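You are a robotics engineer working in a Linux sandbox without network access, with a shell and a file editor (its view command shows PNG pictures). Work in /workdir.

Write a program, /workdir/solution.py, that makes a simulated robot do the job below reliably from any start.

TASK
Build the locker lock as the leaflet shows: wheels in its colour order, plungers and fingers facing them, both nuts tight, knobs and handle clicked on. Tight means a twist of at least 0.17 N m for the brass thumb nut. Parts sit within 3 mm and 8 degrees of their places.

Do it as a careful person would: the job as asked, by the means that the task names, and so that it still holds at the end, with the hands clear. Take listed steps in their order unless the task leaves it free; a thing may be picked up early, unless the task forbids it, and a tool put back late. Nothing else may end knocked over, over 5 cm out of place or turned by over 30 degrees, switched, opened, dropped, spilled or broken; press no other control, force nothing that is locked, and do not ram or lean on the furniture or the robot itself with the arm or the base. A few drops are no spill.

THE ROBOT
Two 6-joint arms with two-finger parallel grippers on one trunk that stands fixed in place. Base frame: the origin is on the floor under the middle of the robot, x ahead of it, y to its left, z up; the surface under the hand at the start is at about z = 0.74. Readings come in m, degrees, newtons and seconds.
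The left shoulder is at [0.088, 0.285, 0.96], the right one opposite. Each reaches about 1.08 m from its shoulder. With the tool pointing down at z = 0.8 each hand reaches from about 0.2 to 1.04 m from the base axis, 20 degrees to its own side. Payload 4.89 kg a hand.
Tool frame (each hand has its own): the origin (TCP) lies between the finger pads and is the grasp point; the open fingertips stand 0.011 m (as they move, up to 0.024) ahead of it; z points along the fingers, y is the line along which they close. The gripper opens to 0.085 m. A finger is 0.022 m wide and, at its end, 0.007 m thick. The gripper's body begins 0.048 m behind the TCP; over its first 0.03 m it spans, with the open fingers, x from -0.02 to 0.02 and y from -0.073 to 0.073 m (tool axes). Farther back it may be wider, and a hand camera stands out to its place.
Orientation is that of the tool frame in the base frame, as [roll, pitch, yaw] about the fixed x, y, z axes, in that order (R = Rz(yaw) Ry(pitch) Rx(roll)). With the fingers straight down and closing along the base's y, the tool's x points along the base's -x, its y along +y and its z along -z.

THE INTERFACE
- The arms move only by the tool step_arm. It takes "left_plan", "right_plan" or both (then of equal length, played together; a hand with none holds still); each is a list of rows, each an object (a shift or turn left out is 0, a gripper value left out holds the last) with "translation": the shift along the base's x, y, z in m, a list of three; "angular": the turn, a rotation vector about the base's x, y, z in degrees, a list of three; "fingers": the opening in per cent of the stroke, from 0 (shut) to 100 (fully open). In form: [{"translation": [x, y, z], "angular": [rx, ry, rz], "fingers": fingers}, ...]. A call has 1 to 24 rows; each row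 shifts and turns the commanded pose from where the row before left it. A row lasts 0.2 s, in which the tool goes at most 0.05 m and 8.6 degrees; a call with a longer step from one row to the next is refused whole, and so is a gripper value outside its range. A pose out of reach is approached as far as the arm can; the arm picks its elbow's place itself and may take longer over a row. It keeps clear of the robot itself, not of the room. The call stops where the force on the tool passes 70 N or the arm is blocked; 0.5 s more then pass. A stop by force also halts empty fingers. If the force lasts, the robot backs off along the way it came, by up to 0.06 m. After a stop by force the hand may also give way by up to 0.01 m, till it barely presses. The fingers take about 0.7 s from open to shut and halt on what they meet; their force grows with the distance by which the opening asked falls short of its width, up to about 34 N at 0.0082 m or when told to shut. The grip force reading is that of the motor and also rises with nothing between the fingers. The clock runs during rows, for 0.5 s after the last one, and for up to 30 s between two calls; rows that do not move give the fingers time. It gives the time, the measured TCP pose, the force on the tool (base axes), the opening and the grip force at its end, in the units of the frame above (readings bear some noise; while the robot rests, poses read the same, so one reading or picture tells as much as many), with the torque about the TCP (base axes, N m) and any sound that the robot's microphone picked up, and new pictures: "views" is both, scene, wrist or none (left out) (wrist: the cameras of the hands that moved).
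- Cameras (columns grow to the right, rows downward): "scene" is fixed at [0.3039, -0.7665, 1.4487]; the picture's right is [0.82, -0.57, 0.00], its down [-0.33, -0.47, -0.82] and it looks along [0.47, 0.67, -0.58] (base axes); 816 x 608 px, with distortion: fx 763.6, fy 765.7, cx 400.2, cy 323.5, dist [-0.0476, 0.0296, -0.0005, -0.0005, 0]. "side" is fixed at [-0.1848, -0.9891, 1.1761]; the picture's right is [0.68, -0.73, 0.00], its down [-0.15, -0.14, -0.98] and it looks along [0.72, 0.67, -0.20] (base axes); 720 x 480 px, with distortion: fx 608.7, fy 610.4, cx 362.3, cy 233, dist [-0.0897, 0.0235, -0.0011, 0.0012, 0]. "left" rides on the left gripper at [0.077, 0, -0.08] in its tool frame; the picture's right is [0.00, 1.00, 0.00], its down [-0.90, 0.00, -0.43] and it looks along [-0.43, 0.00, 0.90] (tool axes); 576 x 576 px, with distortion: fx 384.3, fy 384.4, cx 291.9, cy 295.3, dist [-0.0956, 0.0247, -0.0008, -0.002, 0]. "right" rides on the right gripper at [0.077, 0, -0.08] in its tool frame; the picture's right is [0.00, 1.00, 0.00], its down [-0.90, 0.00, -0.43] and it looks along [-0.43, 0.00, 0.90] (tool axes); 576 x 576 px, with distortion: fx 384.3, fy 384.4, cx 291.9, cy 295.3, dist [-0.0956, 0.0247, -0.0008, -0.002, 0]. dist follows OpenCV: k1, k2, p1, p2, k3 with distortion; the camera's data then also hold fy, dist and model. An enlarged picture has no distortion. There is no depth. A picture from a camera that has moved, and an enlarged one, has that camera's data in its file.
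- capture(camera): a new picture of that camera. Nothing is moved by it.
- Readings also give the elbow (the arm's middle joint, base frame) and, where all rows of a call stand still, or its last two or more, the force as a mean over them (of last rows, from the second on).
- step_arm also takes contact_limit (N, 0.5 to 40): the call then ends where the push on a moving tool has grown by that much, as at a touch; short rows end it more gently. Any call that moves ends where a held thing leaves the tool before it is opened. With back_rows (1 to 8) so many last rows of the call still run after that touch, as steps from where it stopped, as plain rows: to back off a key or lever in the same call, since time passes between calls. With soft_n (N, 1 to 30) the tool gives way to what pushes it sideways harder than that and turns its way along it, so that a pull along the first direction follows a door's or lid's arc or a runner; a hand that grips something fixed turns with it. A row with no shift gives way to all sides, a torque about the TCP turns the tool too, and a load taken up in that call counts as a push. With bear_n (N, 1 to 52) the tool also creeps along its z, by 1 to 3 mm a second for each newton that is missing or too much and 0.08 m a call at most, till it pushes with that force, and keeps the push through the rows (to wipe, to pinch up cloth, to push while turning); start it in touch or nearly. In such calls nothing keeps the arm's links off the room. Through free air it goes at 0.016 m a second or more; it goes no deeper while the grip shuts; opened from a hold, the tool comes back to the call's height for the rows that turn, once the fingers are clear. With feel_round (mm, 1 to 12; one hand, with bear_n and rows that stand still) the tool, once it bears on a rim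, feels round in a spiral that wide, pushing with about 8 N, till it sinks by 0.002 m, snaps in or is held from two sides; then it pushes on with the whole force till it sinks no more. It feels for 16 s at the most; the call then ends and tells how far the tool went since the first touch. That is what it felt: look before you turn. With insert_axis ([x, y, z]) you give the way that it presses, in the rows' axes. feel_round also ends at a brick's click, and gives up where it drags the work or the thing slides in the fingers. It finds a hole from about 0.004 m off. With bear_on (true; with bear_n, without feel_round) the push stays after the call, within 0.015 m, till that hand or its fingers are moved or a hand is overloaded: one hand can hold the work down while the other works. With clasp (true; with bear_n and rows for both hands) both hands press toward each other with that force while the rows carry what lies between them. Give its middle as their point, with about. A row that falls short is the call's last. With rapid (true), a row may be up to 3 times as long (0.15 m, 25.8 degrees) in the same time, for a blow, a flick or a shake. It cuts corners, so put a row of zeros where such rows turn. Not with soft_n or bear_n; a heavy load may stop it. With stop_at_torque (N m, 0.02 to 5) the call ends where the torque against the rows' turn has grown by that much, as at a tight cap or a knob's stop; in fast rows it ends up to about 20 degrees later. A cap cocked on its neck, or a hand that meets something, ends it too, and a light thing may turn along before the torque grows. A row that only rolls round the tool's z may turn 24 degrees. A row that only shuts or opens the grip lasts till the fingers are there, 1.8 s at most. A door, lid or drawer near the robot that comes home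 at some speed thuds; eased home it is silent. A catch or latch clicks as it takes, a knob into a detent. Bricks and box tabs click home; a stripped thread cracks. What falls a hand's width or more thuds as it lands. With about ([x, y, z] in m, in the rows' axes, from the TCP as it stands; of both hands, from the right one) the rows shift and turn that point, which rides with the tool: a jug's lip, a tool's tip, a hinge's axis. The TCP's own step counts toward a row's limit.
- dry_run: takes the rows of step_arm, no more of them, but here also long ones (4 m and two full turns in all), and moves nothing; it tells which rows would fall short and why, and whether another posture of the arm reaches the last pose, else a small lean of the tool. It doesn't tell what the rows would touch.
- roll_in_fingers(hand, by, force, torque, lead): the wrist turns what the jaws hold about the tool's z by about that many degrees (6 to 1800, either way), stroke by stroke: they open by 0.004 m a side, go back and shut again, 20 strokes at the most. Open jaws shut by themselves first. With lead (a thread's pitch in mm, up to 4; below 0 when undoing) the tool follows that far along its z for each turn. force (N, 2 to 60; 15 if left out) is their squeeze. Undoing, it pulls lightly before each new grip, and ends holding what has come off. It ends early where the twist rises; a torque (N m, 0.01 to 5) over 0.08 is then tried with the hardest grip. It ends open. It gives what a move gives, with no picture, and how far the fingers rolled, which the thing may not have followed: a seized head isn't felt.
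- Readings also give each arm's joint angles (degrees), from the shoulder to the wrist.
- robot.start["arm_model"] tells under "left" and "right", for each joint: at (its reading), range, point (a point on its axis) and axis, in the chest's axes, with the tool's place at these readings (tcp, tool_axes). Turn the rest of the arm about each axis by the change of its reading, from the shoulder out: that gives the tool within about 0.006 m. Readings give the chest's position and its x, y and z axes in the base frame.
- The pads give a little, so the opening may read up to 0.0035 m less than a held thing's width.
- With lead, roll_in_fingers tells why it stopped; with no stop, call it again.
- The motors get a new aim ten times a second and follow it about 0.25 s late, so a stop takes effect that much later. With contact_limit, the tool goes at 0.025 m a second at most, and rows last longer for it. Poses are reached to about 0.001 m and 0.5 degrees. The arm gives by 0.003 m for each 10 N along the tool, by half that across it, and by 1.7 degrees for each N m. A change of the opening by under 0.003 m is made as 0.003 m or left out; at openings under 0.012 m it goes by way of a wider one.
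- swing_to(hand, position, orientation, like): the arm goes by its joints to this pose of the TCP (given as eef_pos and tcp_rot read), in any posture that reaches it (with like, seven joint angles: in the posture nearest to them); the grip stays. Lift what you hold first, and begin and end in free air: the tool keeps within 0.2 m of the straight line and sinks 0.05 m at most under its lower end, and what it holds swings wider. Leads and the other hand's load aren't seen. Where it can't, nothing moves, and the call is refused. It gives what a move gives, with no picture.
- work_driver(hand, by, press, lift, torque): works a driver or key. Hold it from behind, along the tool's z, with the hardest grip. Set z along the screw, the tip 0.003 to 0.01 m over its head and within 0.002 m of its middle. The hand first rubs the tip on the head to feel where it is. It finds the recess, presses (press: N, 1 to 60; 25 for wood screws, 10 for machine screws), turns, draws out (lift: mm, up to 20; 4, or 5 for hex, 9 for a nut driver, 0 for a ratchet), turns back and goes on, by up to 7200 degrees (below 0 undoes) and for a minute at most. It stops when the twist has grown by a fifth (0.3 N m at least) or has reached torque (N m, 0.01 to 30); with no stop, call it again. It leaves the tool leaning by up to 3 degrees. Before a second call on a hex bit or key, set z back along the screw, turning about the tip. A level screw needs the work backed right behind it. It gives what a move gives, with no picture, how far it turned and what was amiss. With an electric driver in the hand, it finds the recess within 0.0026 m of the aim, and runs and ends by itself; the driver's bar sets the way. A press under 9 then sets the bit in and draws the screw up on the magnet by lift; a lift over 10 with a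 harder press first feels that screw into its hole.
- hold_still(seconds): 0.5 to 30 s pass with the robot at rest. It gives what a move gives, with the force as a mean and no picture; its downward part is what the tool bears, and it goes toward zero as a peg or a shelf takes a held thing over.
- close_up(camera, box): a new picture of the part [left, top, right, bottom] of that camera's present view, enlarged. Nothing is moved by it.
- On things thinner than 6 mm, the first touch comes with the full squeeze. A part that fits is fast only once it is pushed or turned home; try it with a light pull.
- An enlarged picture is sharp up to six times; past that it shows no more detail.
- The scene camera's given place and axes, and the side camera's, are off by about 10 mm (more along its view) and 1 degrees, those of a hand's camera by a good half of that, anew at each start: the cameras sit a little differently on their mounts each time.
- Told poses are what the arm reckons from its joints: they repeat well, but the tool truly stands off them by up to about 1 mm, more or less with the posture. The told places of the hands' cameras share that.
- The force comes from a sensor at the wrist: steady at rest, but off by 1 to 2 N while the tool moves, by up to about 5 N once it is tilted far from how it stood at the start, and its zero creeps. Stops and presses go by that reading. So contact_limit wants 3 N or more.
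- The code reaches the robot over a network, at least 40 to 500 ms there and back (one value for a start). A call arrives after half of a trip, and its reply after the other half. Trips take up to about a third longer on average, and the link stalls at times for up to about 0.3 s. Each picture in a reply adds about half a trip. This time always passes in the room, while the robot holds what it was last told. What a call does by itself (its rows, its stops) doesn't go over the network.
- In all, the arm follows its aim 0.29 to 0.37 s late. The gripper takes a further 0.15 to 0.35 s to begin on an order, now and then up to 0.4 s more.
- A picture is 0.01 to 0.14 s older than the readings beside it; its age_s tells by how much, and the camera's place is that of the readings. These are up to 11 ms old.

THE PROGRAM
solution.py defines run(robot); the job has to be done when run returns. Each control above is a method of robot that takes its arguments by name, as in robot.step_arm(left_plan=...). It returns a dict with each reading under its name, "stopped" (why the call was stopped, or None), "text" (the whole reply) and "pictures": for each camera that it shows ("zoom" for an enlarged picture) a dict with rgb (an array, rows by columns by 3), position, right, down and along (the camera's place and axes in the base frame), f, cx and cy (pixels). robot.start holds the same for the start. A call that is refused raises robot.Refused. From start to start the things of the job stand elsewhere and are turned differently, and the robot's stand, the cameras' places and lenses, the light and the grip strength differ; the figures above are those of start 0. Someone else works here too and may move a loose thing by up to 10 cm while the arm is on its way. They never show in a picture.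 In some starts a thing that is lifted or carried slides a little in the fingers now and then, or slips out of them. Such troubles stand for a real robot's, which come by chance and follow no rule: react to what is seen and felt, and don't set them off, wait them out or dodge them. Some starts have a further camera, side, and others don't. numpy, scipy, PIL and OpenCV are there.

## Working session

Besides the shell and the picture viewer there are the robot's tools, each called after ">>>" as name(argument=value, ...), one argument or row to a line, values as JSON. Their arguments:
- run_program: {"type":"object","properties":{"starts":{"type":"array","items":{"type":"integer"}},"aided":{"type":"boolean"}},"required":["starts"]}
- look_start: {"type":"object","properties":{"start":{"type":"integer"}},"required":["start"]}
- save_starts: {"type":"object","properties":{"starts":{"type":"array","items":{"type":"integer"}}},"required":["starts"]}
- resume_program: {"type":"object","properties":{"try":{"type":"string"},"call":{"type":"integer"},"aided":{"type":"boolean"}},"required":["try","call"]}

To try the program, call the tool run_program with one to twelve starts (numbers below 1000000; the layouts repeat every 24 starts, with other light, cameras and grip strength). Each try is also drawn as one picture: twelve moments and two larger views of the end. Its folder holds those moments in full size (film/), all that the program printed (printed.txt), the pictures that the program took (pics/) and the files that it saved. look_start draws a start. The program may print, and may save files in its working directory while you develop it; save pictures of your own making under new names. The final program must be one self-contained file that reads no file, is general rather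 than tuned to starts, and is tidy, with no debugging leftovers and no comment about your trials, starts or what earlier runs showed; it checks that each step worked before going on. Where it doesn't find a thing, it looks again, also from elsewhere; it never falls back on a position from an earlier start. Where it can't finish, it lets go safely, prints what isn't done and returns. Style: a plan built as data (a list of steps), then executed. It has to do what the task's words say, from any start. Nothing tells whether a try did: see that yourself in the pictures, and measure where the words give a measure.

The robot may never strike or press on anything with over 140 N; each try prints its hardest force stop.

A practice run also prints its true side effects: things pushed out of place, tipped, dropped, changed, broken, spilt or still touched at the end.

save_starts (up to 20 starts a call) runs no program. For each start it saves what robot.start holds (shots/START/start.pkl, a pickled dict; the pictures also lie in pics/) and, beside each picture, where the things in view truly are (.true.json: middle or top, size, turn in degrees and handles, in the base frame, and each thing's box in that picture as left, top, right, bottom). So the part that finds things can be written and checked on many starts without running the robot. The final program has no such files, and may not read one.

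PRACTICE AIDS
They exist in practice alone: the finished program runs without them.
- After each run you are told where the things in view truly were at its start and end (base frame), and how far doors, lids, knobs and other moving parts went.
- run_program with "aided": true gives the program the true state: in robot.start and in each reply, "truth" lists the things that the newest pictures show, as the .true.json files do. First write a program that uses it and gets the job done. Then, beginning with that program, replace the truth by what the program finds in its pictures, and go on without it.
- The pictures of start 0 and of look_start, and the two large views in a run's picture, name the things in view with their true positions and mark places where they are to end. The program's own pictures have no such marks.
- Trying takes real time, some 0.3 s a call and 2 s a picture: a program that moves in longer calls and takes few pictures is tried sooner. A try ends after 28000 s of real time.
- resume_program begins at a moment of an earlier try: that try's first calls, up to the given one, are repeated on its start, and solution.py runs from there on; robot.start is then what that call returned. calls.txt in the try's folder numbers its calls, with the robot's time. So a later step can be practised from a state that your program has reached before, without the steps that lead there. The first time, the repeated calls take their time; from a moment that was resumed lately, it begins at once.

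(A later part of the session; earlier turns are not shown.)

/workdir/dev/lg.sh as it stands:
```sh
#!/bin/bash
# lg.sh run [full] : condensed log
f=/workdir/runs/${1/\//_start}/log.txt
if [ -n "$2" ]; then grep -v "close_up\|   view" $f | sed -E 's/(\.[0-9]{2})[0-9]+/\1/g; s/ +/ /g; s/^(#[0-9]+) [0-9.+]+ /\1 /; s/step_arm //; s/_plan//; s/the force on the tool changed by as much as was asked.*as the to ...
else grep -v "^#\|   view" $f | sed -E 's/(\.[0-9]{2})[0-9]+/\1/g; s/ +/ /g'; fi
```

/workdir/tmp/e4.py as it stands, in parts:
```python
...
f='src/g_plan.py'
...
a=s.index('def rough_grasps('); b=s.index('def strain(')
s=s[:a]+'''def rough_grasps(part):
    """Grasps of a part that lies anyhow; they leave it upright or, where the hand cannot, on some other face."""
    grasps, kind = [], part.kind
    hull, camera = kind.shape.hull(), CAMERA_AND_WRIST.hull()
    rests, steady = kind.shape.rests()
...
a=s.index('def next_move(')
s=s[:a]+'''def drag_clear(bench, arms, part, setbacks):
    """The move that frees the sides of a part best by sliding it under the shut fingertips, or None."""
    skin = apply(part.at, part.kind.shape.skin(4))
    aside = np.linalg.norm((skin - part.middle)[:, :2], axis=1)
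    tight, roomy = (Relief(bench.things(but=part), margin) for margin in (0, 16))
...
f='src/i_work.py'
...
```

>>> run_program(
  starts=[48,49,50,51,52,53,54,55,56,57,58,59],
  aided=true,
)

```text
start 48: the program ran to its end; ended at 3161 s after 898 calls; force stops 0; side effects: none; picture: runs/021_start48/film.png
truly, at the start (base frame, m): white collar middle [0.735, 0.24, 0.744], turned -50.0 degrees; red code wheel middle [0.962, 0.026, 0.755], turned -15.0 degrees; green click spring middle [0.578, 0.215, 0.749], turned -82.0 degrees; white collar middle [0.882, 0.288, 0.744], turned 13.0 degrees; yellow code wheel middle [0.932, 0.47, 0.755], turned 73.0 degrees; green click spring middle [0.678, 0.145, 0.749], turned -75.0 degrees; white collar middle [0.786, 0.337, 0.744], turned 170.0 degrees; blue code wheel middle [0.977, 0.115, 0.755], turned 93.0 degrees; green click spring middle [1.001, 0.205, 0.749], turned -115.0 degrees; brass fence bar middle [1.036, 0.368, 0.747], turned 110.0 degrees; steel latch cam middle [0.846, -0.479, 0.76], turned 4.0 degrees; orange spacer middle [0.669, 0.051, 0.75], turned -67.0 degrees; orange spacer middle [0.618, -0.216, 0.75], turned 5.0 degrees; teal lock cover middle [0.958, -0.205, 0.757], turned -104.0 degrees; black number knob middle [0.717, -0.023, 0.75], turned 3.0 degrees; black number knob middle [0.612, -0.09, 0.75], turned -93.0 degrees
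truly, at the end (base frame, m): white collar middle [0.85, 0.128, 0.766], turned -65.0 degrees; red code wheel middle [0.851, 0.128, 0.786], turned -88.0 degrees; green click spring middle [0.881, 0.065, 0.771], turned -90.0 degrees; white collar middle [0.85, 0.066, 0.766], turned -1.0 degrees; yellow code wheel middle [0.851, 0.066, 0.786], turned -90.0 degrees; green click spring middle [0.881, 0.128, 0.771], turned -90.0 degrees; white collar middle [0.85, 0.003, 0.766], turned 123.0 degrees; blue code wheel middle [0.85, 0.004, 0.786], turned -90.0 degrees; green click spring middle [0.881, 0.003, 0.771], turned -90.0 degrees; brass fence bar middle [0.819, 0.066, 0.769], turned -90.0 degrees; steel latch cam middle [0.875, -0.062, 0.782], turned -90.0 degrees; orange spacer middle [0.85, 0.177, 0.772], turned -68.0 degrees; orange spacer middle [0.85, -0.118, 0.772], turned 20.0 degrees; teal lock cover middle [0.85, 0.029, 0.785], turned -90.0 degrees; black number knob middle [0.711, -0.022, 0.75], turned 9.0 degrees; black number knob middle [0.612, -0.09, 0.75], turned -93.0 degrees

start 49: the program ran to its end; ended at 2809 s after 975 calls; force stops 0; side effects: none; picture: runs/021_start49/film.png
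truly, at the start (base frame, m): white collar middle [0.679, 0.37, 0.744], turned 116.0 degrees; red code wheel middle [0.873, 0.439, 0.755], turned 135.0 degrees; green click spring middle [0.949, 0.121, 0.749], turned 95.0 degrees; white collar middle [0.734, 0.17, 0.744], turned -53.0 degrees; yellow code wheel middle [0.843, 0.318, 0.755], turned -159.0 degrees; green click spring middle [0.947, 0.227, 0.749], turned 42.0 degrees; white collar middle [0.707, 0.131, 0.744], turned -88.0 degrees; blue code wheel middle [0.682, 0.284, 0.755], turned 10.0 degrees; green click spring middle [0.768, 0.357, 0.749], turned 51.0 degrees; brass fence bar middle [0.992, 0.318, 0.747], turned 174.0 degrees; steel latch cam middle [0.867, -0.236, 0.76], turned 135.0 degrees; orange spacer middle [0.906, -0.165, 0.75], turned 53.0 degrees; orange spacer middle [0.648, -0.262, 0.75], turned 99.0 degrees; teal lock cover middle [0.995, -0.139, 0.757], turned -89.0 degrees; black number knob middle [0.716, 0.034, 0.75], turned -15.0 degrees; black number knob middle [0.932, -0.43, 0.75], turned -158.0 degrees
truly, at the end (base frame, m): white collar middle [0.85, 0.003, 0.766], turned 92.0 degrees; red code wheel middle [0.85, 0.128, 0.786], turned -91.0 degrees; green click spring middle [0.881, 0.004, 0.771], turned -90.0 degrees; white collar middle [0.85, 0.128, 0.766], turned -53.0 degrees; yellow code wheel middle [0.85, 0.066, 0.786], turned -89.0 degrees; green click spring middle [0.88, 0.128, 0.771], turned -90.0 degrees; white collar middle [0.85, 0.065, 0.766], turned -145.0 degrees; blue code wheel middle [0.85, 0.004, 0.786], turned -89.0 degrees; green click spring middle [0.88, 0.066, 0.771], turned -90.0 degrees; brass fence bar middle [0.819, 0.065, 0.769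], turned -90.0 degrees; steel latch cam middle [0.875, -0.062, 0.782], turned -91.0 degrees; orange spacer middle [0.85, 0.178, 0.772], turned 161.0 degrees; orange spacer middle [0.85, -0.118, 0.772], turned 116.0 degrees; teal lock cover middle [0.85, 0.03, 0.785], turned -90.0 degrees; black number knob middle [0.85, 0.128, 0.8], turned -89.0 degrees; black number knob middle [0.85, 0.004, 0.8], turned -92.0 degrees

start 50: the program ran to its end; ended at 2975 s after 977 calls; force stops 0; side effects: none; picture: runs/021_start50/film.png
truly, at the start (base frame, m): white collar middle [0.994, 0.059, 0.744], turned 23.0 degrees; red code wheel middle [0.751, 0.295, 0.755], turned -84.0 degrees; green click spring middle [0.942, 0.426, 0.749], turned 80.0 degrees; white collar middle [1.058, 0.127, 0.744], turned 67.0 degrees; yellow code wheel middle [0.854, 0.519, 0.755], turned -18.0 degrees; green click spring middle [0.889, 0.294, 0.749], turned -60.0 degrees; white collar middle [0.869, 0.251, 0.744], turned -174.0 degrees; blue code wheel middle [1.052, 0.356, 0.755], turned 93.0 degrees; green click spring middle [0.66, 0.077, 0.749], turned -33.0 degrees; brass fence bar middle [0.953, 0.206, 0.747], turned -87.0 degrees; steel latch cam middle [0.699, -0.053, 0.76], turned 89.0 degrees; orange spacer middle [0.706, -0.432, 0.75], turned -151.0 degrees; orange spacer middle [0.844, -0.401, 0.75], turned 133.0 degrees; teal lock cover middle [0.989, -0.2, 0.757], turned -85.0 degrees; black number knob middle [0.751, -0.155, 0.75], turned -51.0 degrees; black number knob middle [0.583, -0.245, 0.75], turned 114.0 degrees
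truly, at the end (base frame, m): white collar middle [0.85, 0.066, 0.766], turned 143.0 degrees; red code wheel middle [0.85, 0.128, 0.786], turned -90.0 degrees; green click spring middle [0.884, 0.004, 0.776], turned -90.0 degrees; white collar middle [0.85, 0.005, 0.766], turned -170.0 degrees; yellow code wheel middle [0.85, 0.066, 0.786], turned -89.0 degrees; green click spring middle [0.881, 0.128, 0.771], turned -90.0 degrees; white collar middle [0.85, 0.128, 0.766], turned 171.0 degrees; blue code wheel middle [0.85, 0.004, 0.786], turned -89.0 degrees; green click spring middle [0.88, 0.066, 0.771], turned -90.0 degrees; brass fence bar middle [0.819, 0.065, 0.769], turned -90.0 degrees; steel latch cam middle [0.875, -0.062, 0.782], turned -90.0 degrees; orange spacer middle [0.85, -0.118, 0.772], turned -121.0 degrees; orange spacer middle [0.85, 0.178, 0.772], turned 37.0 degrees; teal lock cover middle [0.953, 0.014, 0.743], turned -89.0 degrees; black number knob middle [0.751, -0.155, 0.75], turned -51.0 degrees; black number knob middle [0.583, -0.245, 0.75], turned 114.0 degrees

start 51: the program ran to its end; ended at 1392 s after 563 calls; force stops 0; side effects: none; picture: runs/021_start51/film.png
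truly, at the start (base frame, m): white collar middle [0.725, -0.04, 0.744], turned -174.0 degrees; red code wheel middle [0.982, 0.466, 0.755], turned 115.0 degrees; green click spring middle [0.711, 0.261, 0.749], turned -39.0 degrees; white collar middle [0.766, 0.405, 0.744], turned -178.0 degrees; yellow code wheel middle [0.892, 0.364, 0.755], turned 39.0 degrees; green click spring middle [0.983, 0.244, 0.749], turned -45.0 degrees; white collar middle [0.948, 0.565, 0.744], turned 125.0 degrees; blue code wheel middle [0.718, 0.137, 0.755], turned -108.0 degrees; green click spring middle [0.717, 0.405, 0.749], turned -122.0 degrees; brass fence bar middle [0.65, 0.579, 0.747], turned 5.0 degrees; steel latch cam middle [0.737, 0.04, 0.76], turned 6.0 degrees; orange spacer middle [0.661, -0.063, 0.75], turned -102.0 degrees; orange spacer middle [0.88, -0.105, 0.75], turned 7.0 degrees; teal lock cover middle [0.966, -0.096, 0.757], turned -96.0 degrees; black number knob middle [0.626, 0.098, 0.75], turned 143.0 degrees; black number knob middle [0.95, 0.181, 0.75], turned 96.0 degrees
truly, at the end (base frame, m): white collar middle [0.85, 0.166, 0.766], turned -121.0 degrees; red code wheel middle [0.85, 0.228, 0.786], turned -90.0 degrees; green click spring middle [0.881, 0.227, 0.771], turned -90.0 degrees; white collar middle [0.85, 0.227, 0.766], turned 167.0 degrees; yellow code wheel middle [0.85, 0.166, 0.786], turned -90.0 degrees; green click spring middle [0.881, 0.104, 0.771], turned -90.0 degrees; white collar middle [0.85, 0.104, 0.766], turned 96.0 degrees; blue code wheel middle [0.85, 0.104, 0.786], turned -89.0 degrees; green click spring middle [0.881, 0.166, 0.771], turned -90.0 degrees; brass fence bar middle [0.819, 0.166, 0.769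], turned -90.0 degrees; steel latch cam middle [0.875, 0.037, 0.782], turned -90.0 degrees; orange spacer middle [0.85, 0.277, 0.772], turned -67.0 degrees; orange spacer middle [0.85, -0.018, 0.772], turned 5.0 degrees; teal lock cover middle [0.735, 0.167, 0.743], turned -90.0 degrees; black number knob middle [0.626, 0.098, 0.75], turned 143.0 degrees; black number knob middle [0.95, 0.181, 0.75], turned 96.0 degrees
SKIPPED cover no cover can be gripped

start 52: the program ran to its end; ended at 1566 s after 585 calls; force stops 0; side effects: none; picture: runs/021_start52/film.png
truly, at the start (base frame, m): white collar middle [0.757, 0.37, 0.744], turned -34.0 degrees; red code wheel middle [1.001, 0.007, 0.755], turned 175.0 degrees; green click spring middle [0.958, 0.287, 0.749], turned -50.0 degrees; white collar middle [0.7, 0.112, 0.744], turned -158.0 degrees; yellow code wheel middle [1.037, 0.477, 0.755], turned -93.0 degrees; green click spring middle [0.905, 0.35, 0.749], turned 20.0 degrees; white collar middle [0.853, 0.491, 0.744], turned 128.0 degrees; blue code wheel middle [0.704, -0.023, 0.755], turned 59.0 degrees; green click spring middle [0.846, 0.278, 0.749], turned 55.0 degrees; brass fence bar middle [1.008, 0.25, 0.747], turned -90.0 degrees; steel latch cam middle [0.591, -0.199, 0.76], turned 106.0 degrees; orange spacer middle [0.645, 0.013, 0.75], turned -28.0 degrees; orange spacer middle [0.701, -0.146, 0.75], turned -13.0 degrees; teal lock cover middle [0.963, -0.215, 0.757], turned -95.0 degrees; black number knob middle [0.776, -0.294, 0.75], turned 82.0 degrees; black number knob middle [0.827, -0.204, 0.75], turned -168.0 degrees
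truly, at the end (base frame, m): white collar middle [0.85, 0.065, 0.766], turned -48.0 degrees; red code wheel middle [0.85, 0.127, 0.786], turned -93.0 degrees; green click spring middle [0.881, 0.128, 0.771], turned -90.0 degrees; white collar middle [0.85, 0.127, 0.766], turned -158.0 degrees; yellow code wheel middle [0.849, 0.066, 0.786], turned -91.0 degrees; green click spring middle [0.88, 0.066, 0.771], turned -90.0 degrees; white collar middle [0.85, 0.004, 0.766], turned 53.0 degrees; blue code wheel middle [0.85, 0.004, 0.786], turned -90.0 degrees; green click spring middle [0.881, 0.004, 0.771], turned -90.0 degrees; brass fence bar middle [0.819, 0.065, 0.769], turned -90.0 degrees; steel latch cam middle [0.874, -0.062, 0.782], turned -90.0 degrees; orange spacer middle [0.85, 0.178, 0.772], turned -12.0 degrees; orange spacer middle [0.849, -0.118, 0.772], turned -7.0 degrees; teal lock cover middle [1.006, -0.049, 0.754], turned -83.0 degrees; black number knob middle [0.776, -0.294, 0.75], turned 82.0 degrees; black number knob middle [0.827, -0.204, 0.75], turned -168.0 degrees
SKIPPED cover no cover can be gripped

start 53: the simulator could not run this start; take another

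start 54: the program ran to its end; ended at 2073 s after 824 calls; force stops 0; side effects: none; picture: runs/021_start54/film.png
truly, at the start (base frame, m): white collar middle [0.987, 0.256, 0.744], turned -135.0 degrees; red code wheel middle [0.831, 0.398, 0.755], turned -177.0 degrees; green click spring middle [0.895, 0.506, 0.749], turned 44.0 degrees; white collar middle [0.707, 0.051, 0.744], turned -34.0 degrees; yellow code wheel middle [0.69, 0.412, 0.755], turned -33.0 degrees; green click spring middle [0.621, 0.118, 0.749], turned -49.0 degrees; white collar middle [0.73, 0.183, 0.744], turned 94.0 degrees; blue code wheel middle [0.85, 0.266, 0.755], turned 4.0 degrees; green click spring middle [0.787, 0.316, 0.749], turned -67.0 degrees; brass fence bar middle [1.062, 0.38, 0.747], turned 87.0 degrees; steel latch cam middle [0.625, -0.054, 0.76], turned 103.0 degrees; orange spacer middle [0.8, -0.327, 0.75], turned 89.0 degrees; orange spacer middle [0.755, -0.123, 0.75], turned -71.0 degrees; teal lock cover middle [0.985, -0.201, 0.757], turned -83.0 degrees; black number knob middle [0.88, -0.356, 0.75], turned -19.0 degrees; black number knob middle [0.625, -0.187, 0.75], turned 42.0 degrees
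truly, at the end (base frame, m): white collar middle [0.85, 0.004, 0.766], turned -135.0 degrees; red code wheel middle [0.85, 0.128, 0.786], turned -91.0 degrees; green click spring middle [0.88, 0.004, 0.771], turned -90.0 degrees; white collar middle [0.85, 0.066, 0.766], turned -35.0 degrees; yellow code wheel middle [0.851, 0.066, 0.786], turned -90.0 degrees; green click spring middle [0.88, 0.066, 0.771], turned -90.0 degrees; white collar middle [0.85, 0.128, 0.766], turned 23.0 degrees; blue code wheel middle [0.85, 0.004, 0.786], turned -92.0 degrees; green click spring middle [0.881, 0.127, 0.771], turned -90.0 degrees; brass fence bar middle [0.82, 0.066, 0.769], turned -90.0 degrees; steel latch cam middle [0.874, -0.062, 0.782], turned -89.0 degrees; orange spacer middle [0.85, -0.119, 0.772], turned 104.0 degrees; orange spacer middle [0.85, 0.177, 0.772], turned -56.0 degrees; teal lock cover middle [0.851, 0.029, 0.785], turned -90.0 degrees; black number knob middle [0.85, 0.004, 0.8], turned -92.0 degrees; black number knob middle [0.851, 0.066, 0.8], turned -90.0 degrees

start 55: the program ran to its end; ended at 454 s after 165 calls; force stops 0; side effects: none; picture: runs/021_start55/film.png
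truly, at the start (base frame, m): white collar middle [0.639, 0.033, 0.744], turned -82.0 degrees; red code wheel middle [0.891, 0.287, 0.755], turned -7.0 degrees; green click spring middle [0.949, -0.057, 0.749], turned -151.0 degrees; white collar middle [0.744, 0.094, 0.744], turned -159.0 degrees; yellow code wheel middle [0.854, 0.458, 0.755], turned -60.0 degrees; green click spring middle [0.968, 0.353, 0.749], turned -50.0 degrees; white collar middle [0.833, 0.337, 0.744], turned -121.0 degrees; blue code wheel middle [1.018, 0.051, 0.755], turned 19.0 degrees; green click spring middle [0.973, 0.206, 0.749], turned -16.0 degrees; brass fence bar middle [0.832, 0.185, 0.747], turned -170.0 degrees; steel latch cam middle [0.915, -0.257, 0.76], turned 49.0 degrees; orange spacer middle [0.865, -0.395, 0.75], turned -55.0 degrees; orange spacer middle [0.786, -0.475, 0.75], turned 1.0 degrees; teal lock cover middle [1.005, -0.236, 0.757], turned -90.0 degrees; black number knob middle [0.665, -0.035, 0.75], turned 134.0 degrees; black number knob middle [0.885, -0.466, 0.75], turned -116.0 degrees
truly, at the end (base frame, m): white collar middle [0.639, 0.033, 0.744], turned -82.0 degrees; red code wheel middle [0.891, 0.287, 0.755], turned -7.0 degrees; green click spring middle [0.949, -0.057, 0.749], turned -151.0 degrees; white collar middle [0.813, 0.084, 0.766], turned -173.0 degrees; yellow code wheel middle [0.854, 0.458, 0.755], turned -60.0 degrees; green click spring middle [0.968, 0.353, 0.749], turned -50.0 degrees; white collar middle [0.833, 0.337, 0.744], turned -121.0 degrees; blue code wheel middle [1.018, 0.051, 0.755], turned 19.0 degrees; green click spring middle [0.973, 0.206, 0.749], turned -16.0 degrees; brass fence bar middle [0.832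, 0.185, 0.747], turned -170.0 degrees; steel latch cam middle [0.915, -0.257, 0.76], turned 49.0 degrees; orange spacer middle [0.851, 0.128, 0.772], turned -145.0 degrees; orange spacer middle [0.85, -0.169, 0.772], turned 35.0 degrees; teal lock cover middle [1.005, -0.236, 0.757], turned -90.0 degrees; black number knob middle [0.665, -0.035, 0.75], turned 134.0 degrees; black number knob middle [0.885, -0.466, 0.75], turned -116.0 degrees
SKIPPED collar no collar can be gripped

start 56: the program ran to its end; ended at 3059 s after 830 calls; force stops 0; side effects: none; picture: runs/021_start56/film.png
truly, at the start (base frame, m): white collar middle [0.645, 0.368, 0.744], turned 11.0 degrees; red code wheel middle [0.751, 0.056, 0.755], turned 18.0 degrees; green click spring middle [0.731, 0.238, 0.749], turned 83.0 degrees; white collar middle [0.834, 0.441, 0.744], turned 115.0 degrees; yellow code wheel middle [0.843, 0.286, 0.755], turned -128.0 degrees; green click spring middle [0.737, 0.18, 0.749], turned -58.0 degrees; white collar middle [0.634, 0.243, 0.744], turned -76.0 degrees; blue code wheel middle [0.991, 0.034, 0.755], turned 39.0 degrees; green click spring middle [0.596, 0.315, 0.749], turned -99.0 degrees; brass fence bar middle [0.963, 0.443, 0.747], turned -115.0 degrees; steel latch cam middle [0.571, -0.069, 0.76], turned 32.0 degrees; orange spacer middle [0.735, -0.142, 0.75], turned 23.0 degrees; orange spacer middle [0.669, -0.171, 0.75], turned -40.0 degrees; teal lock cover middle [1.002, -0.234, 0.757], turned -87.0 degrees; black number knob middle [0.765, -0.34, 0.75], turned -103.0 degrees; black number knob middle [0.948, -0.489, 0.75], turned 67.0 degrees
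truly, at the end (base frame, m): white collar middle [0.85, 0.065, 0.766], turned -19.0 degrees; red code wheel middle [0.85, 0.128, 0.786], turned -89.0 degrees; green click spring middle [0.881, 0.066, 0.771], turned -90.0 degrees; white collar middle [0.85, 0.004, 0.766], turned 86.0 degrees; yellow code wheel middle [0.85, 0.066, 0.786], turned -90.0 degrees; green click spring middle [0.88, 0.127, 0.771], turned -90.0 degrees; white collar middle [0.85, 0.128, 0.766], turned -90.0 degrees; blue code wheel middle [0.85, 0.004, 0.786], turned -90.0 degrees; green click spring middle [0.88, 0.004, 0.771], turned -90.0 degrees; brass fence bar middle [0.82, 0.065, 0.769], turned -90.0 degrees; steel latch cam middle [0.875, -0.062, 0.782], turned -90.0 degrees; orange spacer middle [0.85, 0.177, 0.772], turned 39.0 degrees; orange spacer middle [0.85, -0.118, 0.772], turned -41.0 degrees; teal lock cover middle [0.85, 0.03, 0.785], turned -90.0 degrees; black number knob middle [0.765, -0.34, 0.75], turned -103.0 degrees; black number knob middle [0.948, -0.489, 0.75], turned 67.0 degrees

start 57: the program ran to its end; ended at 1099 s after 468 calls; force stops 0; side effects: none; picture: runs/021_start57/film.png
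truly, at the start (base frame, m): white collar middle [0.955, 0.427, 0.744], turned -77.0 degrees; red code wheel middle [0.915, 0.278, 0.755], turned -37.0 degrees; green click spring middle [1.001, 0.183, 0.749], turned -15.0 degrees; white collar middle [0.935, 0.494, 0.744], turned 113.0 degrees; yellow code wheel middle [0.653, 0.279, 0.755], turned 125.0 degrees; green click spring middle [0.731, 0.069, 0.749], turned 103.0 degrees; white collar middle [0.966, 0.119, 0.744], turned -77.0 degrees; blue code wheel middle [0.739, 0.236, 0.755], turned -138.0 degrees; green click spring middle [0.587, 0.195, 0.749], turned 21.0 degrees; brass fence bar middle [1.117, 0.313, 0.747], turned 176.0 degrees; steel latch cam middle [1.001, 0.061, 0.76], turned -109.0 degrees; orange spacer middle [0.699, -0.229, 0.75], turned 91.0 degrees; orange spacer middle [0.729, -0.451, 0.75], turned 75.0 degrees; teal lock cover middle [0.997, -0.169, 0.757], turned -84.0 degrees; black number knob middle [0.741, -0.058, 0.75], turned -62.0 degrees; black number knob middle [0.737, 0.141, 0.75], turned -139.0 degrees
truly, at the end (base frame, m): white collar middle [0.85, 0.128, 0.766], turned -108.0 degrees; red code wheel middle [0.85, 0.128, 0.786], turned -90.0 degrees; green click spring middle [0.881, 0.004, 0.771], turned -90.0 degrees; white collar middle [0.85, 0.004, 0.766], turned 6.0 degrees; yellow code wheel middle [0.85, 0.066, 0.786], turned -89.0 degrees; green click spring middle [0.881, 0.127, 0.771], turned -90.0 degrees; white collar middle [0.85, 0.066, 0.766], turned -160.0 degrees; blue code wheel middle [0.85, 0.004, 0.786], turned -91.0 degrees; green click spring middle [0.881, 0.065, 0.771], turned -90.0 degrees; brass fence bar middle [0.819, 0.065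, 0.769], turned -90.0 degrees; steel latch cam middle [0.875, -0.062, 0.782], turned -91.0 degrees; orange spacer middle [0.85, 0.178, 0.772], turned 120.0 degrees; orange spacer middle [0.85, -0.118, 0.772], turned 105.0 degrees; teal lock cover middle [0.943, -0.046, 0.752], turned -90.0 degrees; black number knob middle [0.741, -0.058, 0.75], turned -62.0 degrees; black number knob middle [0.737, 0.141, 0.75], turned -139.0 degrees
SKIPPED cover no cover can be gripped

start 58: the simulator could not run this start; take another

start 59: the program ran to its end; ended at 1120 s after 503 calls; force stops 0; side effects: none; picture: runs/021_start59/film.png
truly, at the start (base frame, m): white collar middle [1.012, 0.392, 0.744], turned 82.0 degrees; red code wheel middle [0.935, 0.336, 0.755], turned -68.0 degrees; green click spring middle [0.784, 0.581, 0.749], turned -53.0 degrees; white collar middle [0.671, 0.257, 0.744], turned 55.0 degrees; yellow code wheel middle [0.577, 0.331, 0.755], turned 78.0 degrees; green click spring middle [1.055, 0.144, 0.749], turned -78.0 degrees; white collar middle [0.816, 0.353, 0.744], turned 99.0 degrees; blue code wheel middle [0.968, 0.119, 0.755], turned -136.0 degrees; green click spring middle [0.757, 0.352, 0.749], turned -21.0 degrees; brass fence bar middle [0.939, 0.523, 0.747], turned -99.0 degrees; steel latch cam middle [0.886, -0.185, 0.76], turned -32.0 degrees; orange spacer middle [0.931, -0.306, 0.75], turned -33.0 degrees; orange spacer middle [0.838, -0.289, 0.75], turned 46.0 degrees; teal lock cover middle [0.98, -0.103, 0.757], turned -87.0 degrees; black number knob middle [0.788, -0.177, 0.75], turned 10.0 degrees; black number knob middle [0.888, -0.084, 0.75], turned 25.0 degrees
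truly, at the end (base frame, m): white collar middle [0.85, 0.104, 0.766], turned -53.0 degrees; red code wheel middle [0.85, 0.228, 0.786], turned -91.0 degrees; green click spring middle [0.881, 0.165, 0.771], turned -90.0 degrees; white collar middle [0.85, 0.166, 0.766], turned 40.0 degrees; yellow code wheel middle [0.85, 0.166, 0.786], turned -90.0 degrees; green click spring middle [0.88, 0.104, 0.771], turned -90.0 degrees; white collar middle [0.85, 0.228, 0.766], turned 99.0 degrees; blue code wheel middle [0.85, 0.104, 0.786], turned -90.0 degrees; green click spring middle [0.881, 0.228, 0.771], turned -90.0 degrees; brass fence bar middle [0.819, 0.166, 0.769], turned -90.0 degrees; steel latch cam middle [0.875, 0.038, 0.782], turned -90.0 degrees; orange spacer middle [0.849, -0.018, 0.772], turned -15.0 degrees; orange spacer middle [0.85, 0.278, 0.772], turned -43.0 degrees; teal lock cover middle [1.008, 0.075, 0.753], turned -77.0 degrees; black number knob middle [0.788, -0.177, 0.75], turned 10.0 degrees; black number knob middle [0.888, -0.084, 0.75], turned 25.0 degrees
SKIPPED cover no cover can be gripped
```

```bash
cd /workdir; ls runs | grep 021; for s in 51 52 55 57 59; do echo "== $s"; dev/lg.sh 021/$s | grep -v "^ try\|patch\| ring" | tac | sed '/DROP/q' | tac | cut -c1-130 | head -34; done
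```

```text
021_start48
021_start49
021_start50
021_start51
021_start52
021_start53
021_start54
021_start55
021_start56
021_start57
021_start58
021_start59
== 51
DROP cover 29 35
SETBACK the cover slipped out of the fingers
 examine cover [750.09 136.48 750. ] 175 0.87 [760.25 135.93 753.19] 158.80 -90.18
 base [-0.16 0.06] 0.88
 base [ 0.3 -0.08] 0.87
 review red wheel [0.18 1.17 0.18 0. 0. 0. ] [0. 2.] [0.86, 0.92]
 review click spring [ 0.89 0.7 -0.85 0. -0. -0.2 ] [] [0.93, 1.0]
 review blue wheel [ 0.79 0.16 -0.86 0. 0. 0. ] [0.] [0.93, 0.94]
 review click spring [ 0.82 0.31 -0.56 0. 0. 0.12] [] [0.92, 0.95]
 review click spring [ 0.14 0.1 0.24 0. 0. -1.26] [] [0.93, 0.86]
 review yellow wheel [ 0.78 0.96 -0.51 0. 0. 0. ] [ 0. -1.] [0.91, 0.93]
 review cam [ 0.97 -0.5 -0.99 0. 0. 0.26] [] [0.83, 0.91]
 review fence [-0.21 0.15 -0.26 0. 0. 0.21] [] [0.95, 0.96]
MOVE cover right 1.17e-08 None 158.80 0 rough
 confirm cover 0.99 [-0.13 -0.27 0. 0. 0. 0. ] False
 dragged [-20.43 18.32 -15.25 -0.25 -0.37 -0. ] [ 3.4 -3.7 12.6]
 examine cover [747.01 145.48 750. ] 175 0.97 [751.26 144.37 743. ] 179.99 0.0
MOVE cover right 6.28e-08 None 179.99 0 rough
 confirm cover 0.99 [-0.31 -0.25 0. 0. 0. 0. ] False
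 dragged [-15.56 24.44 -0.23 0.01 -0.22 -0. ] [ 1.5 -1.4 8.4]
 examine cover [740.06 145.32 750. ] 175 0.97 [735.68 167.86 743. ] 0.0 -89.61
 examine cover [735.68 167.86 743. ] 18 0.98 [735.69 167.83 743. ] 179.99 0.0
SETBACK no cover can be gripped
 examine cover [733.47 167.77 750. ] 175 0.98 [735.73 167.94 743. ] 179.99 180.0
 base [ 0.17 -0.1 ] 0.89
 base [ 0.08 -0. ] 0.86
 review red wheel [0.14 1.07 0.7 0. 0. 0. ] [0. 2.] [0.86, 0.93]
 review click spring [ 0.8 0.71 -0.25 0. -0. -0.22] [] [0.91, 0.99]
 review blue wheel [ 0.77 0.19 -0.43 0. 0. 0. ] [0.] [0.93, 0.95]
 review click spring [ 0.74 0.29 -0.03 0. 0. 0.18] [] [0.91, 0.94]
 review click spring [ 0.08 0.04 0.69 0. 0. -1.18] [] [0.96, 0.84]
 review yellow wheel [0.72 0.92 0.09 0. 0. 0. ] [ 0. -1.] [0.92, 0.94]
 review cam [ 0.98 -0.42 -0.58 0. 0. 0.27] [] [0.82, 0.88]
 review fence [-0.2 0.12 0.19 0. 0. 0.2 ] [] [0.94, 0.96]
== 52
DROP cover 13 19
SETBACK the cover slipped out of the fingers
 examine cover [1010.35 -54.35 750. ] 175 0.92 [1004.99 -48.61 753.61] 3.69 -83.16
 base [0.1 0.1] 0.86
 base [-0.06 0.09] 0.87
 review red wheel [ 0.27 0.37 -0.74 -0. -0. -2. ] [-2. -2.] [0.89, 0.85]
 review click spring [-0.06 0.5 -1.17 0. 0. -0.05] [] [0.88, 0.96]
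 review click spring [ 0.23 1.07 -0.84 0. 0. -0.48] [] [0.9, 0.9]
 review blue wheel [ 0.26 0.41 -0.66 0. 0. 0. ] [1. 0.] [0.81, 0.94]
 review yellow wheel [ 0.09 0.52 -0.83 0. 0. -1. ] [-1. -1.] [0.85, 0.92]
 review click spring [ 0.45 0.58 -0.74 0. 0. 0.16] [] [0.94, 0.94]
 review cam [ 0.21 0.15 0.17 0. 0. -0.12] [] [0.94, 0.89]
 review fence [ 0.47 -0.11 -0.75 -0. 0. 0.18] [] [0.87, 0.95]
SETBACK no cover can be gripped
 examine cover [1009.58 -52.75 750. ] 175 0.92 [1004.96 -48.7 753.88] 3.78 -83.18
 base [ 0.11 -0.01] 0.85
 base [0.11 0.15] 0.88
 review red wheel [ 0.33 0.31 -0.69 -0. -0. -2. ] [-2. -2.] [0.88, 0.85]
 review click spring [-0.12 0.4 -0.97 0. 0. -0.03] [] [0.87, 0.95]
 review click spring [ 0.19 0.94 -0.67 0. 0. -0.47] [] [0.87, 0.92]
 review blue wheel [ 0.24 0.4 -0.46 0. 0. 0. ] [1. 0.] [0.81, 0.94]
 review yellow wheel [ 0.09 0.41 -0.52 0. 0. -1. ] [-2. -1.] [0.85, 0.91]
 review click spring [ 0.3 0.52 -0.44 0. 0. 0.1 ] [] [0.9, 0.95]
 review cam [ 0.17 0.24 0.33 0. 0. -0.15] [] [0.94, 0.89]
 review fence [ 0.54 -0.21 -0.66 -0. 0. 0.2 ] [] [0.88, 0.95]
SETBACK no cover can be gripped
 examine cover [1008.9 -53.15 750. ] 175 0.93 [1004.83 -48.59 753.9 ] 3.80 -83.23
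 base [-0.16 -0.13] 0.85
 base [-0.2 -0.34] 0.87
 review red wheel [ 0.29 0.2 -0.63 -0. -0. -2. ] [-2. -2.] [0.87, 0.85]
 review click spring [-0.15 0.39 -0.94 0. 0. -0.09] [] [0.92, 0.95]
 review click spring [ 0.19 0.97 -0.84 0. 0. -0.44] [] [0.87, 0.93]
 review blue wheel [ 0.16 0.34 -0.32 0. 0. 0. ] [1. 0.] [0.8, 0.93]
 review yellow wheel [ 0.1 0.39 -0.69 0. 0. -1. ] [-1. -1.] [0.86, 0.91]
== 55
DROP collar 5 10
SETBACK the collar slipped out of the fingers
 examine collar [851.11 78.4 776. ] 58 0.83 [813.99 83.78 766.95] 0.0 147.63
 examine collar [813.99 83.78 766.95] 18 0.84 [814.21 83.87 766.74] 0.0 13.49
SETBACK no collar can be gripped
 examine collar [851.11 83.88 776. ] 58 0.80 [813.91 83.79 766.55] 0.0 -11.12
 examine collar [813.91 83.79 766.55] 18 0.86 [813.7 83.98 767.3 ] 0.0 13.44
SETBACK no collar can be gripped
 examine collar [851.11 83.99 776. ] 58 0.80 [814.07 83.78 766.95] 0.0 -11.13
 examine collar [814.07 83.78 766.95] 18 0.91 [814.13 83.9 767.21] 0.0 -24.47
SKIPPED collar no collar can be gripped
Stopped because no collar can be gripped. Not done: collar, collar, red wheel, yellow wheel, blue wheel, click spring, click sprin
== 57
DROP cover 8 15
SETBACK the cover slipped out of the fingers
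 examine cover [944.43 -39.31 750. ] 175 0.63 [943.64 -45.02 753. ] 19.67 -90.18
 examine cover [943.64 -45.02 753. ] 18 0.63 [943.69 -45.26 752.96] 19.73 -90.18
 base [0.11 0.29] 0.86
 base [-0.1 -0.23] 0.88
 review cam [ 0.56 -0.13 -1.23 0. 0. -0.43] [] [0.87, 0.81]
 review click spring [ 0.9 0.02 -1.33 0. 0. 0.12] [] [0.97, 0.96]
 review yellow wheel [ 0.53 0.53 -0.77 0. 0. 0. ] [0. 1.] [0.92, 0.96]
 review blue wheel [ 0.32 -0.18 -0.81 0. 0. 0. ] [ 0. -2.] [0.89, 0.92]
 review click spring [ 0.53 -0.02 -0.85 0. 0. -0.13] [] [0.95, 0.96]
 review click spring [ 0.43 0.02 -0.49 0. 0. -0.76] [] [0.87, 0.95]
 review fence [ 0.41 -0.4 -0.72 0. 0. 0.24] [] [0.89, 0.95]
 review red wheel [ 0.55 0.45 -0.61 0. 0. 1. ] [2. 1.] [0.89, 0.85]
SETBACK no cover can be gripped
 examine cover [944.23 -42.26 750. ] 175 0.63 [943.35 -45.32 753.03] 19.75 -90.20
 examine cover [943.35 -45.32 753.03] 18 0.63 [943.59 -45.42 752.77] 19.82 -90.12
 base [-0.03 0.1 ] 0.85
 base [ 0.01 -0.05] 0.88
 review cam [ 0.47 -0.07 -1.16 0. 0. -0.47] [] [0.88, 0.8]
 review click spring [ 0.84 0.06 -1.16 0. 0. 0.39] [] [0.95, 0.94]
 review yellow wheel [ 0.51 0.53 -0.78 0. 0. 0. ] [0. 1.] [0.92, 0.96]
 review blue wheel [ 0.31 -0.17 -0.86 0. 0. 0. ] [ 0. -2.] [0.88, 0.92]
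 review click spring [ 0.57 0.01 -1.06 0. 0. 0.01] [] [0.93, 0.97]
 review click spring [ 0.51 0.1 -0.77 0. 0. -0.67] [] [0.86, 0.94]
 review fence [ 0.41 -0.41 -0.72 0. 0. 0.23] [] [0.88, 0.96]
 review red wheel [ 0.6 0.5 -0.75 0. 0. 1. ] [2. 1.] [0.89, 0.83]
SETBACK no cover can be gripped
 examine cover [944.15 -42.54 750. ] 175 0.63 [943.44 -45.38 752.94] 19.66 -90.17
 examine cover [943.44 -45.38 752.94] 18 0.63 [943.52 -45.33 753.03] 19.61 -90.20
 base [ 0.01 -0.07] 0.85
 base [-0.03 0.07] 0.89
 review cam [ 0.52 -0.14 -1.16 0. 0. -0.45] [] [0.87, 0.83]
 review click spring [ 0.87 -0.02 -1.27 0. 0. 0.25] [] [0.96, 0.95]
== 59
DROP cover 8 15
SETBACK the cover slipped out of the fingers
 examine cover [1008.88 76.83 750. ] 175 0.94 [1008.28 75.81 752.61] 159.57 -76.58
 base [-0.12 -0.28] 0.87
 base [-0.16 -0.04] 0.87
 review red wheel [ 0.34 0.4 0.19 0. 0. -1. ] [-1. 1.] [0.78, 0.92]
 review click spring [-0.04 0.58 -0.25 0. 0. -0.77] [] [0.93, 0.97]
 review click spring [ 0.33 0.77 0.01 0. 0. -0.35] [] [0.92, 0.88]
 review fence [ 0.72 0.6 -0.11 0. 0. -0. ] [] [0.96, 0.95]
 review click spring [ 0.22 -0.18 -0.2 0. 0. 0.26] [] [0.94, 0.95]
 review blue wheel [-0.07 0.24 0.11 -0. 0. -1. ] [-1.] [0.88, 0.88]
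 review yellow wheel [-0.03 -0.03 0.15 0. 0. 0. ] [ 0. -1.] [0.84, 0.9]
 review cam [0.5 0. 0.1 0. 0. 0.54] [] [0.88, 0.93]
SETBACK no cover can be gripped
 examine cover [1008.7 72.59 750. ] 175 0.94 [1008.42 75.98 752.7 ] 20.50 -76.62
 base [-0.02 0.19] 0.88
 base [ 0.26 -0.04] 0.86
 review red wheel [0.27 0.48 0.33 0. 0. 0. ] [0. 1.] [0.81, 0.92]
 review click spring [ 0.02 0.64 -0.36 0. 0. -0.86] [] [0.94, 0.94]
 review click spring [ 0.21 0.82 0.23 0. 0. -0.37] [] [0.89, 0.87]
 review fence [ 0.68 0.73 -0.08 0. 0. 0.02] [] [0.96, 0.95]
 review click spring [ 0.21 -0.09 -0.17 0. 0. 0.22] [] [0.96, 0.93]
 review blue wheel [-0.03 0.3 -0.04 -0. 0. -1. ] [-1.] [0.87, 0.89]
 review yellow wheel [-0.05 0.08 0.12 0. 0. 0. ] [ 0. -2.] [0.83, 0.91]
 review cam [ 0.53 -0.03 -0.14 0. 0. 0.41] [] [0.87, 0.95]
SETBACK no cover can be gripped
 examine cover [1007.54 72.81 750. ] 175 0.94 [1008.55 75.9 752.85] 159.45 -77.02
 base [0.01 0.05] 0.88
 base [-0.19 -0.03] 0.86
 review red wheel [0.3 0.46 0.2 0. 0. 0. ] [0. 1.] [0.81, 0.92]
 review click spring [ 0.01 0.65 -0.52 0. 0. -0.9 ] [] [0.94, 0.96]
 review click spring [ 0.26 0.8 0.08 0. 0. -0.4 ] [] [0.92, 0.83]
 review fence [ 0.73 0.76 -0.3 0. 0. 0. ] [] [0.97, 0.95]
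 review click spring [ 0.23 -0.1 -0.31 0. 0. 0.21] [] [0.93, 0.92]
```

```bash
cd /workdir; cat > dev/sm.sh <<'E'
#!/bin/bash
# one line per drop: what followed
dev/lg.sh $1 | grep "^DROP\|^MOVE\|^SETBACK\|examine\|^ left\|dragged\|Stopped\|SKIPPED" | awk '
/^DROP end/ {printf "ENDLIE "; next}
/^DROP/ {printf "\n%s: ", $0; on=1; next}
/^SETBACK/ {if(!on){printf "\nREAL: "; on=1}; sub(/SETBACK (the )?/,""); gsub(/did not get where it was sent/,"stop"); gsub(/slipped out of the fingers/,"slip"); printf "{%s} ", $0; next}
!on {next}
/examine/ {s=$0; sub(/^[^]]*\] [0-9]+ /,"",s); gsub(/[][]/," ",s); split(s,a," "); printf "ex%.2f(%d,%d,%d L%d) ", a[1],a[2],a[3],a[4],a[5]; next}
/^MOVE/ {printf "M:%s%s ", $2, ($NF=="rough")?"R":""; next}
/^ left/ {printf "OK"; on=0; next}
/dragged/ {printf "drag "; next}
{printf "%s ", substr($0,1,50)}' | cut -c1-${2:-520}; echo
E
chmod +x dev/sm.sh; for s in 48 49 50 51 52 53 54 55 56 57 58 59; do echo -n "== $s"; dev/sm.sh 021/$s; done
```

```text
== 48
DROP collar 23 27: {collar slip} ex0.79(838,2,767 L0) ex0.85(838,2,767 L0) M:collar OK
DROP click spring 44 52: {click spring slip} ex0.79(878,37,771 L90) ex0.82(878,37,770 L180) M:clickR ex0.87(720,41,748 L179) M:clickR ex0.87(715,66,750 L90) M:clickR ex0.89(697,105,749 L0) M:click OK
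DROP cover 27 32: {cover slip} ex0.93(764,5,753 L157) M:coverR drag ex0.88(760,52,752 L20) M:coverR drag ex0.77(757,80,750 L0) ex0.75(757,80,751 L0) M:coverR {top of the cover is not felt where it was seen} ex0.77(757,80,750 L0) ex0.76(757,80,751 L179) M:coverR drag ex0.68(753,84,743 L0) ex0.70(753,84,743 L0) {no cover can be gripped} ex0.68(753,84,743 L0) ex0.69(753,84,743 L0) M:coverR drag ex0.91(754,230,743 L0) ex0.95(754,230,743 L0) M:cover OK
DROP handle 18 23: {handle slip} ex0.24(962,-154,750 L110) ex0.24(847,-147,768 L0) ex0.21(954,-191,756 L62) ex0.28(883,-59,796 L90) ex0.30(902,-98,771 L107) ex0.26(819,4,798 L90) ex0.23(807,123,779 L86) ex0.55(812,-53,779 L180) ex0.71(810,-53,781 L167) M:handleR Stopped because CAP of the practice time. Not done 

== 49
DROP collar 11 15: {collar slip} ex0.82(814,68,771 L89) ex0.82(814,68,771 L89) M:collarR ex0.95(718,108,744 L0) M:collar {fingers shut to 0 mm on the collar} ex0.95(744,45,744 L0) M:collar OK
REAL: {left arm stop} ex0.93(665,366,755 L0) M:red OK
DROP blue wheel 16 22: {blue wheel slip} ex0.85(819,38,778 L0) ex0.88(819,39,778 L0) M:blue OK
DROP nut 27 31: {left arm stop} ex0.96(696,154,745 L0) M:nut OK
DROP handle 13 20: {right arm stop} ex0.77(730,-76,754 L0) ex0.76(730,-76,754 L0) M:handle OK
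REAL: {right arm stop} ex0.73(657,-112,754 L180) ex0.70(656,-112,754 L180) M:handleR ex0.37(669,-143,757 L49) ex0.30(881,-62,792 L92) ex0.19(717,626,759 L133) ex0.18(695,626,761 L133) ex0.18(787,-53,754 L0) ex0.22(898,93,778 L90) ex0.22(823,134,782 L110) ex0.31(672,-140,764 L49) ex0.45(668,-141,764 L87) ex0.60(668,-141,767 L90) M:handleR ex0.76(598,-129,754 L0) ex0.75(598,-129,754 L0) M:handle {right arm stop} ex0.81(631,-97,754 L0) M:handle OK

== 50
REAL: {red wheel is not as it was last seen} ex0.93(720,363,755 L0) M:red 
DROP red wheel 14 20: {red wheel slip} ex0.90(715,142,752 L115) M:redR {red wheel is not as it was last seen} M:redR ex0.93(700,169,755 L0) M:red OK
DROP cam 25 29: {cam slip} ex0.34(937,-92,750 L89) ex0.46(979,-190,750 L89) ex0.41(980,-188,752 L85) ex0.34(900,3,765 L99) ex0.32(883,-98,780 L100) ex0.35(887,-54,777 L87) ex0.41(895,154,789 L100) ex0.32(904,125,748 L100) ex0.52(884,-51,769 L103) ex0.46(886,-51,770 L108) ex0.31(917,240,751 L117) M:camR ex0.74(696,-31,748 L100) ex0.75(695,-31,750 L95) M:camR ex0.73(714,-99,748 L100) ex0.75(714,-99,748 L100) M:camR {left arm stop} ex0.80(723,-70,748 L100) M:camR ex0.86(692,-92,759 L0) M:cam OK
DROP cover 17 21: {cover slip} ex0.73(953,14,743 L179) ex0.74(953,14,743 L179) M:click OK
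REAL: {no cover can be gripped} ex0.73(953,14,743 L0) ex0.74(953,14,743 L179) Stopped because CAP of the practice time. Not done 

== 51
DROP collar 22 27: {collar slip} ex0.87(826,174,767 L0) ex0.96(826,174,767 L0) M:collar OK
DROP yellow wheel 17 23: {yellow wheel slip} ex0.86(853,195,784 L31) ex0.85(853,195,785 L31) M:yellow OK
DROP cam 13 19: {cam slip} ex0.43(939,9,750 L89) ex0.28(959,-20,750 L89) ex0.38(903,126,750 L89) ex0.71(846,58,781 L0) ex0.76(846,58,781 L0) M:cam OK
DROP fence 24 28: {fence slip} ex0.70(819,165,769 L3) ex0.72(819,166,769 L0) M:cover 
DROP cover 29 35: {cover slip} ex0.87(760,135,753 L158) M:coverR drag ex0.97(751,144,743 L179) M:coverR drag ex0.97(735,167,743 L0) ex0.98(735,167,743 L179) {no cover can be gripped} ex0.98(735,167,743 L179) {no cover can be gripped} ex0.98(735,167,743 L179) SKIPPED cover no cover can be gripped Stopped because no cover can be gripped. Not done: 

== 52
REAL: {fingers shut to 0 mm on the yellow wheel} ex0.91(1098,509,755 L0) M:yellowR ex0.90(697,331,755 L0) M:yellow OK
DROP click spring 30 34: {click spring slip} ex0.63(889,4,771 L146) ex0.64(882,4,776 L31) M:clickR ex0.88(722,11,749 L0) M:click OK
DROP cam 23 29: {right arm stop} ex0.87(595,-183,759 L0) M:cam OK
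REAL: {left arm stop} ex0.89(724,209,747 L0) M:fence 
DROP fence 13 17: {fence slip} ex0.89(747,65,748 L57) M:fenceR ex0.89(666,69,747 L0) M:fence OK
DROP cover 13 19: {cover slip} ex0.92(1004,-48,753 L3) {no cover can be gripped} ex0.92(1004,-48,753 L3) {no cover can be gripped} ex0.93(1004,-48,753 L3) SKIPPED cover no cover can be gripped Stopped because no cover can be gripped. Not done: 

== 53
DROP red wheel 19 25: {red wheel slip} ex0.92(628,129,755 L0) M:red OK
DROP click spring 10 18: {click spring slip} ex0.78(806,121,772 L0) ex0.85(806,121,772 L0) M:click OK
DROP click spring 5 12: {click spring slip} ex0.74(807,42,770 L90) ex0.79(807,42,770 L89) M:clickR ex0.92(723,75,749 L0) M:click OK

== 54
DROP collar 8 14: {collar slip} ex0.81(839,119,766 L0) M:collar OK
DROP blue wheel 22 26: {blue wheel slip} ex0.83(886,30,774 L115) ex0.79(886,30,775 L115) M:blueR ex0.87(728,52,755 L0) M:blue OK
REAL: {left arm stop} ex0.86(731,125,747 L0) M:fence OK
DROP cover 8 15: {cover slip} ex0.86(959,-61,756 L175) ex0.92(959,-62,756 L175) M:coverR ex0.97(598,29,743 L0) M:cover OK
DROP nut 25 29: {nut slip} ex0.90(803,273,745 L180) M:nut M:nut OK
DROP nut 3 10: {nut slip} ex0.95(727,-100,745 L0) M:nut OK
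DROP knob 27 31: {knob slip} ex0.66(851,2,801 L0) ex0.71(851,3,802 L0) M:knob OK

== 55
DROP collar 5 10: {collar slip} ex0.83(813,83,766 L0) ex0.84(814,83,766 L0) {no collar can be gripped} ex0.80(813,83,766 L0) ex0.86(813,83,767 L0) {no collar can be gripped} ex0.80(814,83,766 L0) ex0.91(814,83,767 L0) SKIPPED collar no collar can be gripped Stopped because no collar can be gripped. Not done 

== 56
DROP red wheel 14 20: {red wheel slip} ex0.89(828,112,782 L16) ex0.90(828,112,782 L16) M:red OK
DROP click spring 26 31: {click spring slip} ex0.87(932,87,750 L90) M:click OK
DROP cam 20 24: {cam slip} ex0.35(903,-97,759 L89) ex0.36(903,-94,750 L89) ex0.42(940,-101,760 L100) ex0.27(938,-98,750 L89) ex0.40(938,-94,753 L91) ex0.28(902,-96,756 L80) ex0.31(985,-174,755 L89) ex0.32(898,6,766 L100) ex0.32(935,97,763 L75) ex0.36(898,-100,763 L101) ex0.27(899,118,773 L100) ex0.39(764,-95,748 L100) ex0.44(762,-61,750 L89) ex0.26(762,-57,754 L86) ex0.18(754,130,761 L100) ex0.22(814,171,770 L109) ex0.23(800,152,765 L100) ex0.30(711,611,748 L100) ex0.36(606,644,755 L77) ex0.31(865,203,771 L147) ex0
DROP fence 29 33: {fence slip} ex0.84(733,67,750 L90) M:fenceR M:fenceR ex0.89(666,45,747 L0) M:fence OK

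== 57
DROP cover 8 15: {cover slip} ex0.63(943,-45,753 L19) ex0.63(943,-45,752 L19) {no cover can be gripped} ex0.63(943,-45,753 L19) ex0.63(943,-45,752 L19) {no cover can be gripped} ex0.63(943,-45,752 L19) ex0.63(943,-45,753 L19) SKIPPED cover no cover can be gripped Stopped because no cover can be gripped. Not done: 

== 58
DROP collar 5 11: {collar slip} ex0.94(784,128,763 L0) M:collar OK
DROP yellow wheel 16 21: {yellow wheel slip} ex0.85(832,53,774 L115) ex0.84(832,53,774 L115) M:yellowR {yellow wheel is not as it was last seen} M:yellowR {yellow wheel is not as it was last seen} M:yellowR ex0.94(724,66,755 L0) M:yellow OK
DROP blue wheel 22 27: {blue wheel slip} ex0.78(820,27,777 L0) ex0.76(820,27,777 L0) M:blue OK
DROP click spring 31 47: {click spring slip} ex0.71(881,-27,770 L90) ex0.77(882,-27,770 L90) M:clickR ex0.90(720,-85,749 L0) M:click OK
REAL: {fingers shut to 22 mm on the fence} ex0.89(1097,371,747 L0) M:fence OK

== 59
DROP yellow wheel 29 34: {yellow wheel slip} ex0.81(812,148,781 L13) ex0.79(811,148,782 L12) M:yellow OK
DROP cam 19 24: {cam slip} ex0.33(937,77,759 L89) ex0.76(836,13,782 L0) ex0.73(836,13,781 L0) M:cam OK
DROP cover 8 15: {cover slip} ex0.94(1008,75,752 L159) {no cover can be gripped} ex0.94(1008,75,752 L20) {no cover can be gripped} ex0.94(1008,75,752 L159) SKIPPED cover no cover can be gripped Stopped because no cover can be gripped. Not done: 
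```

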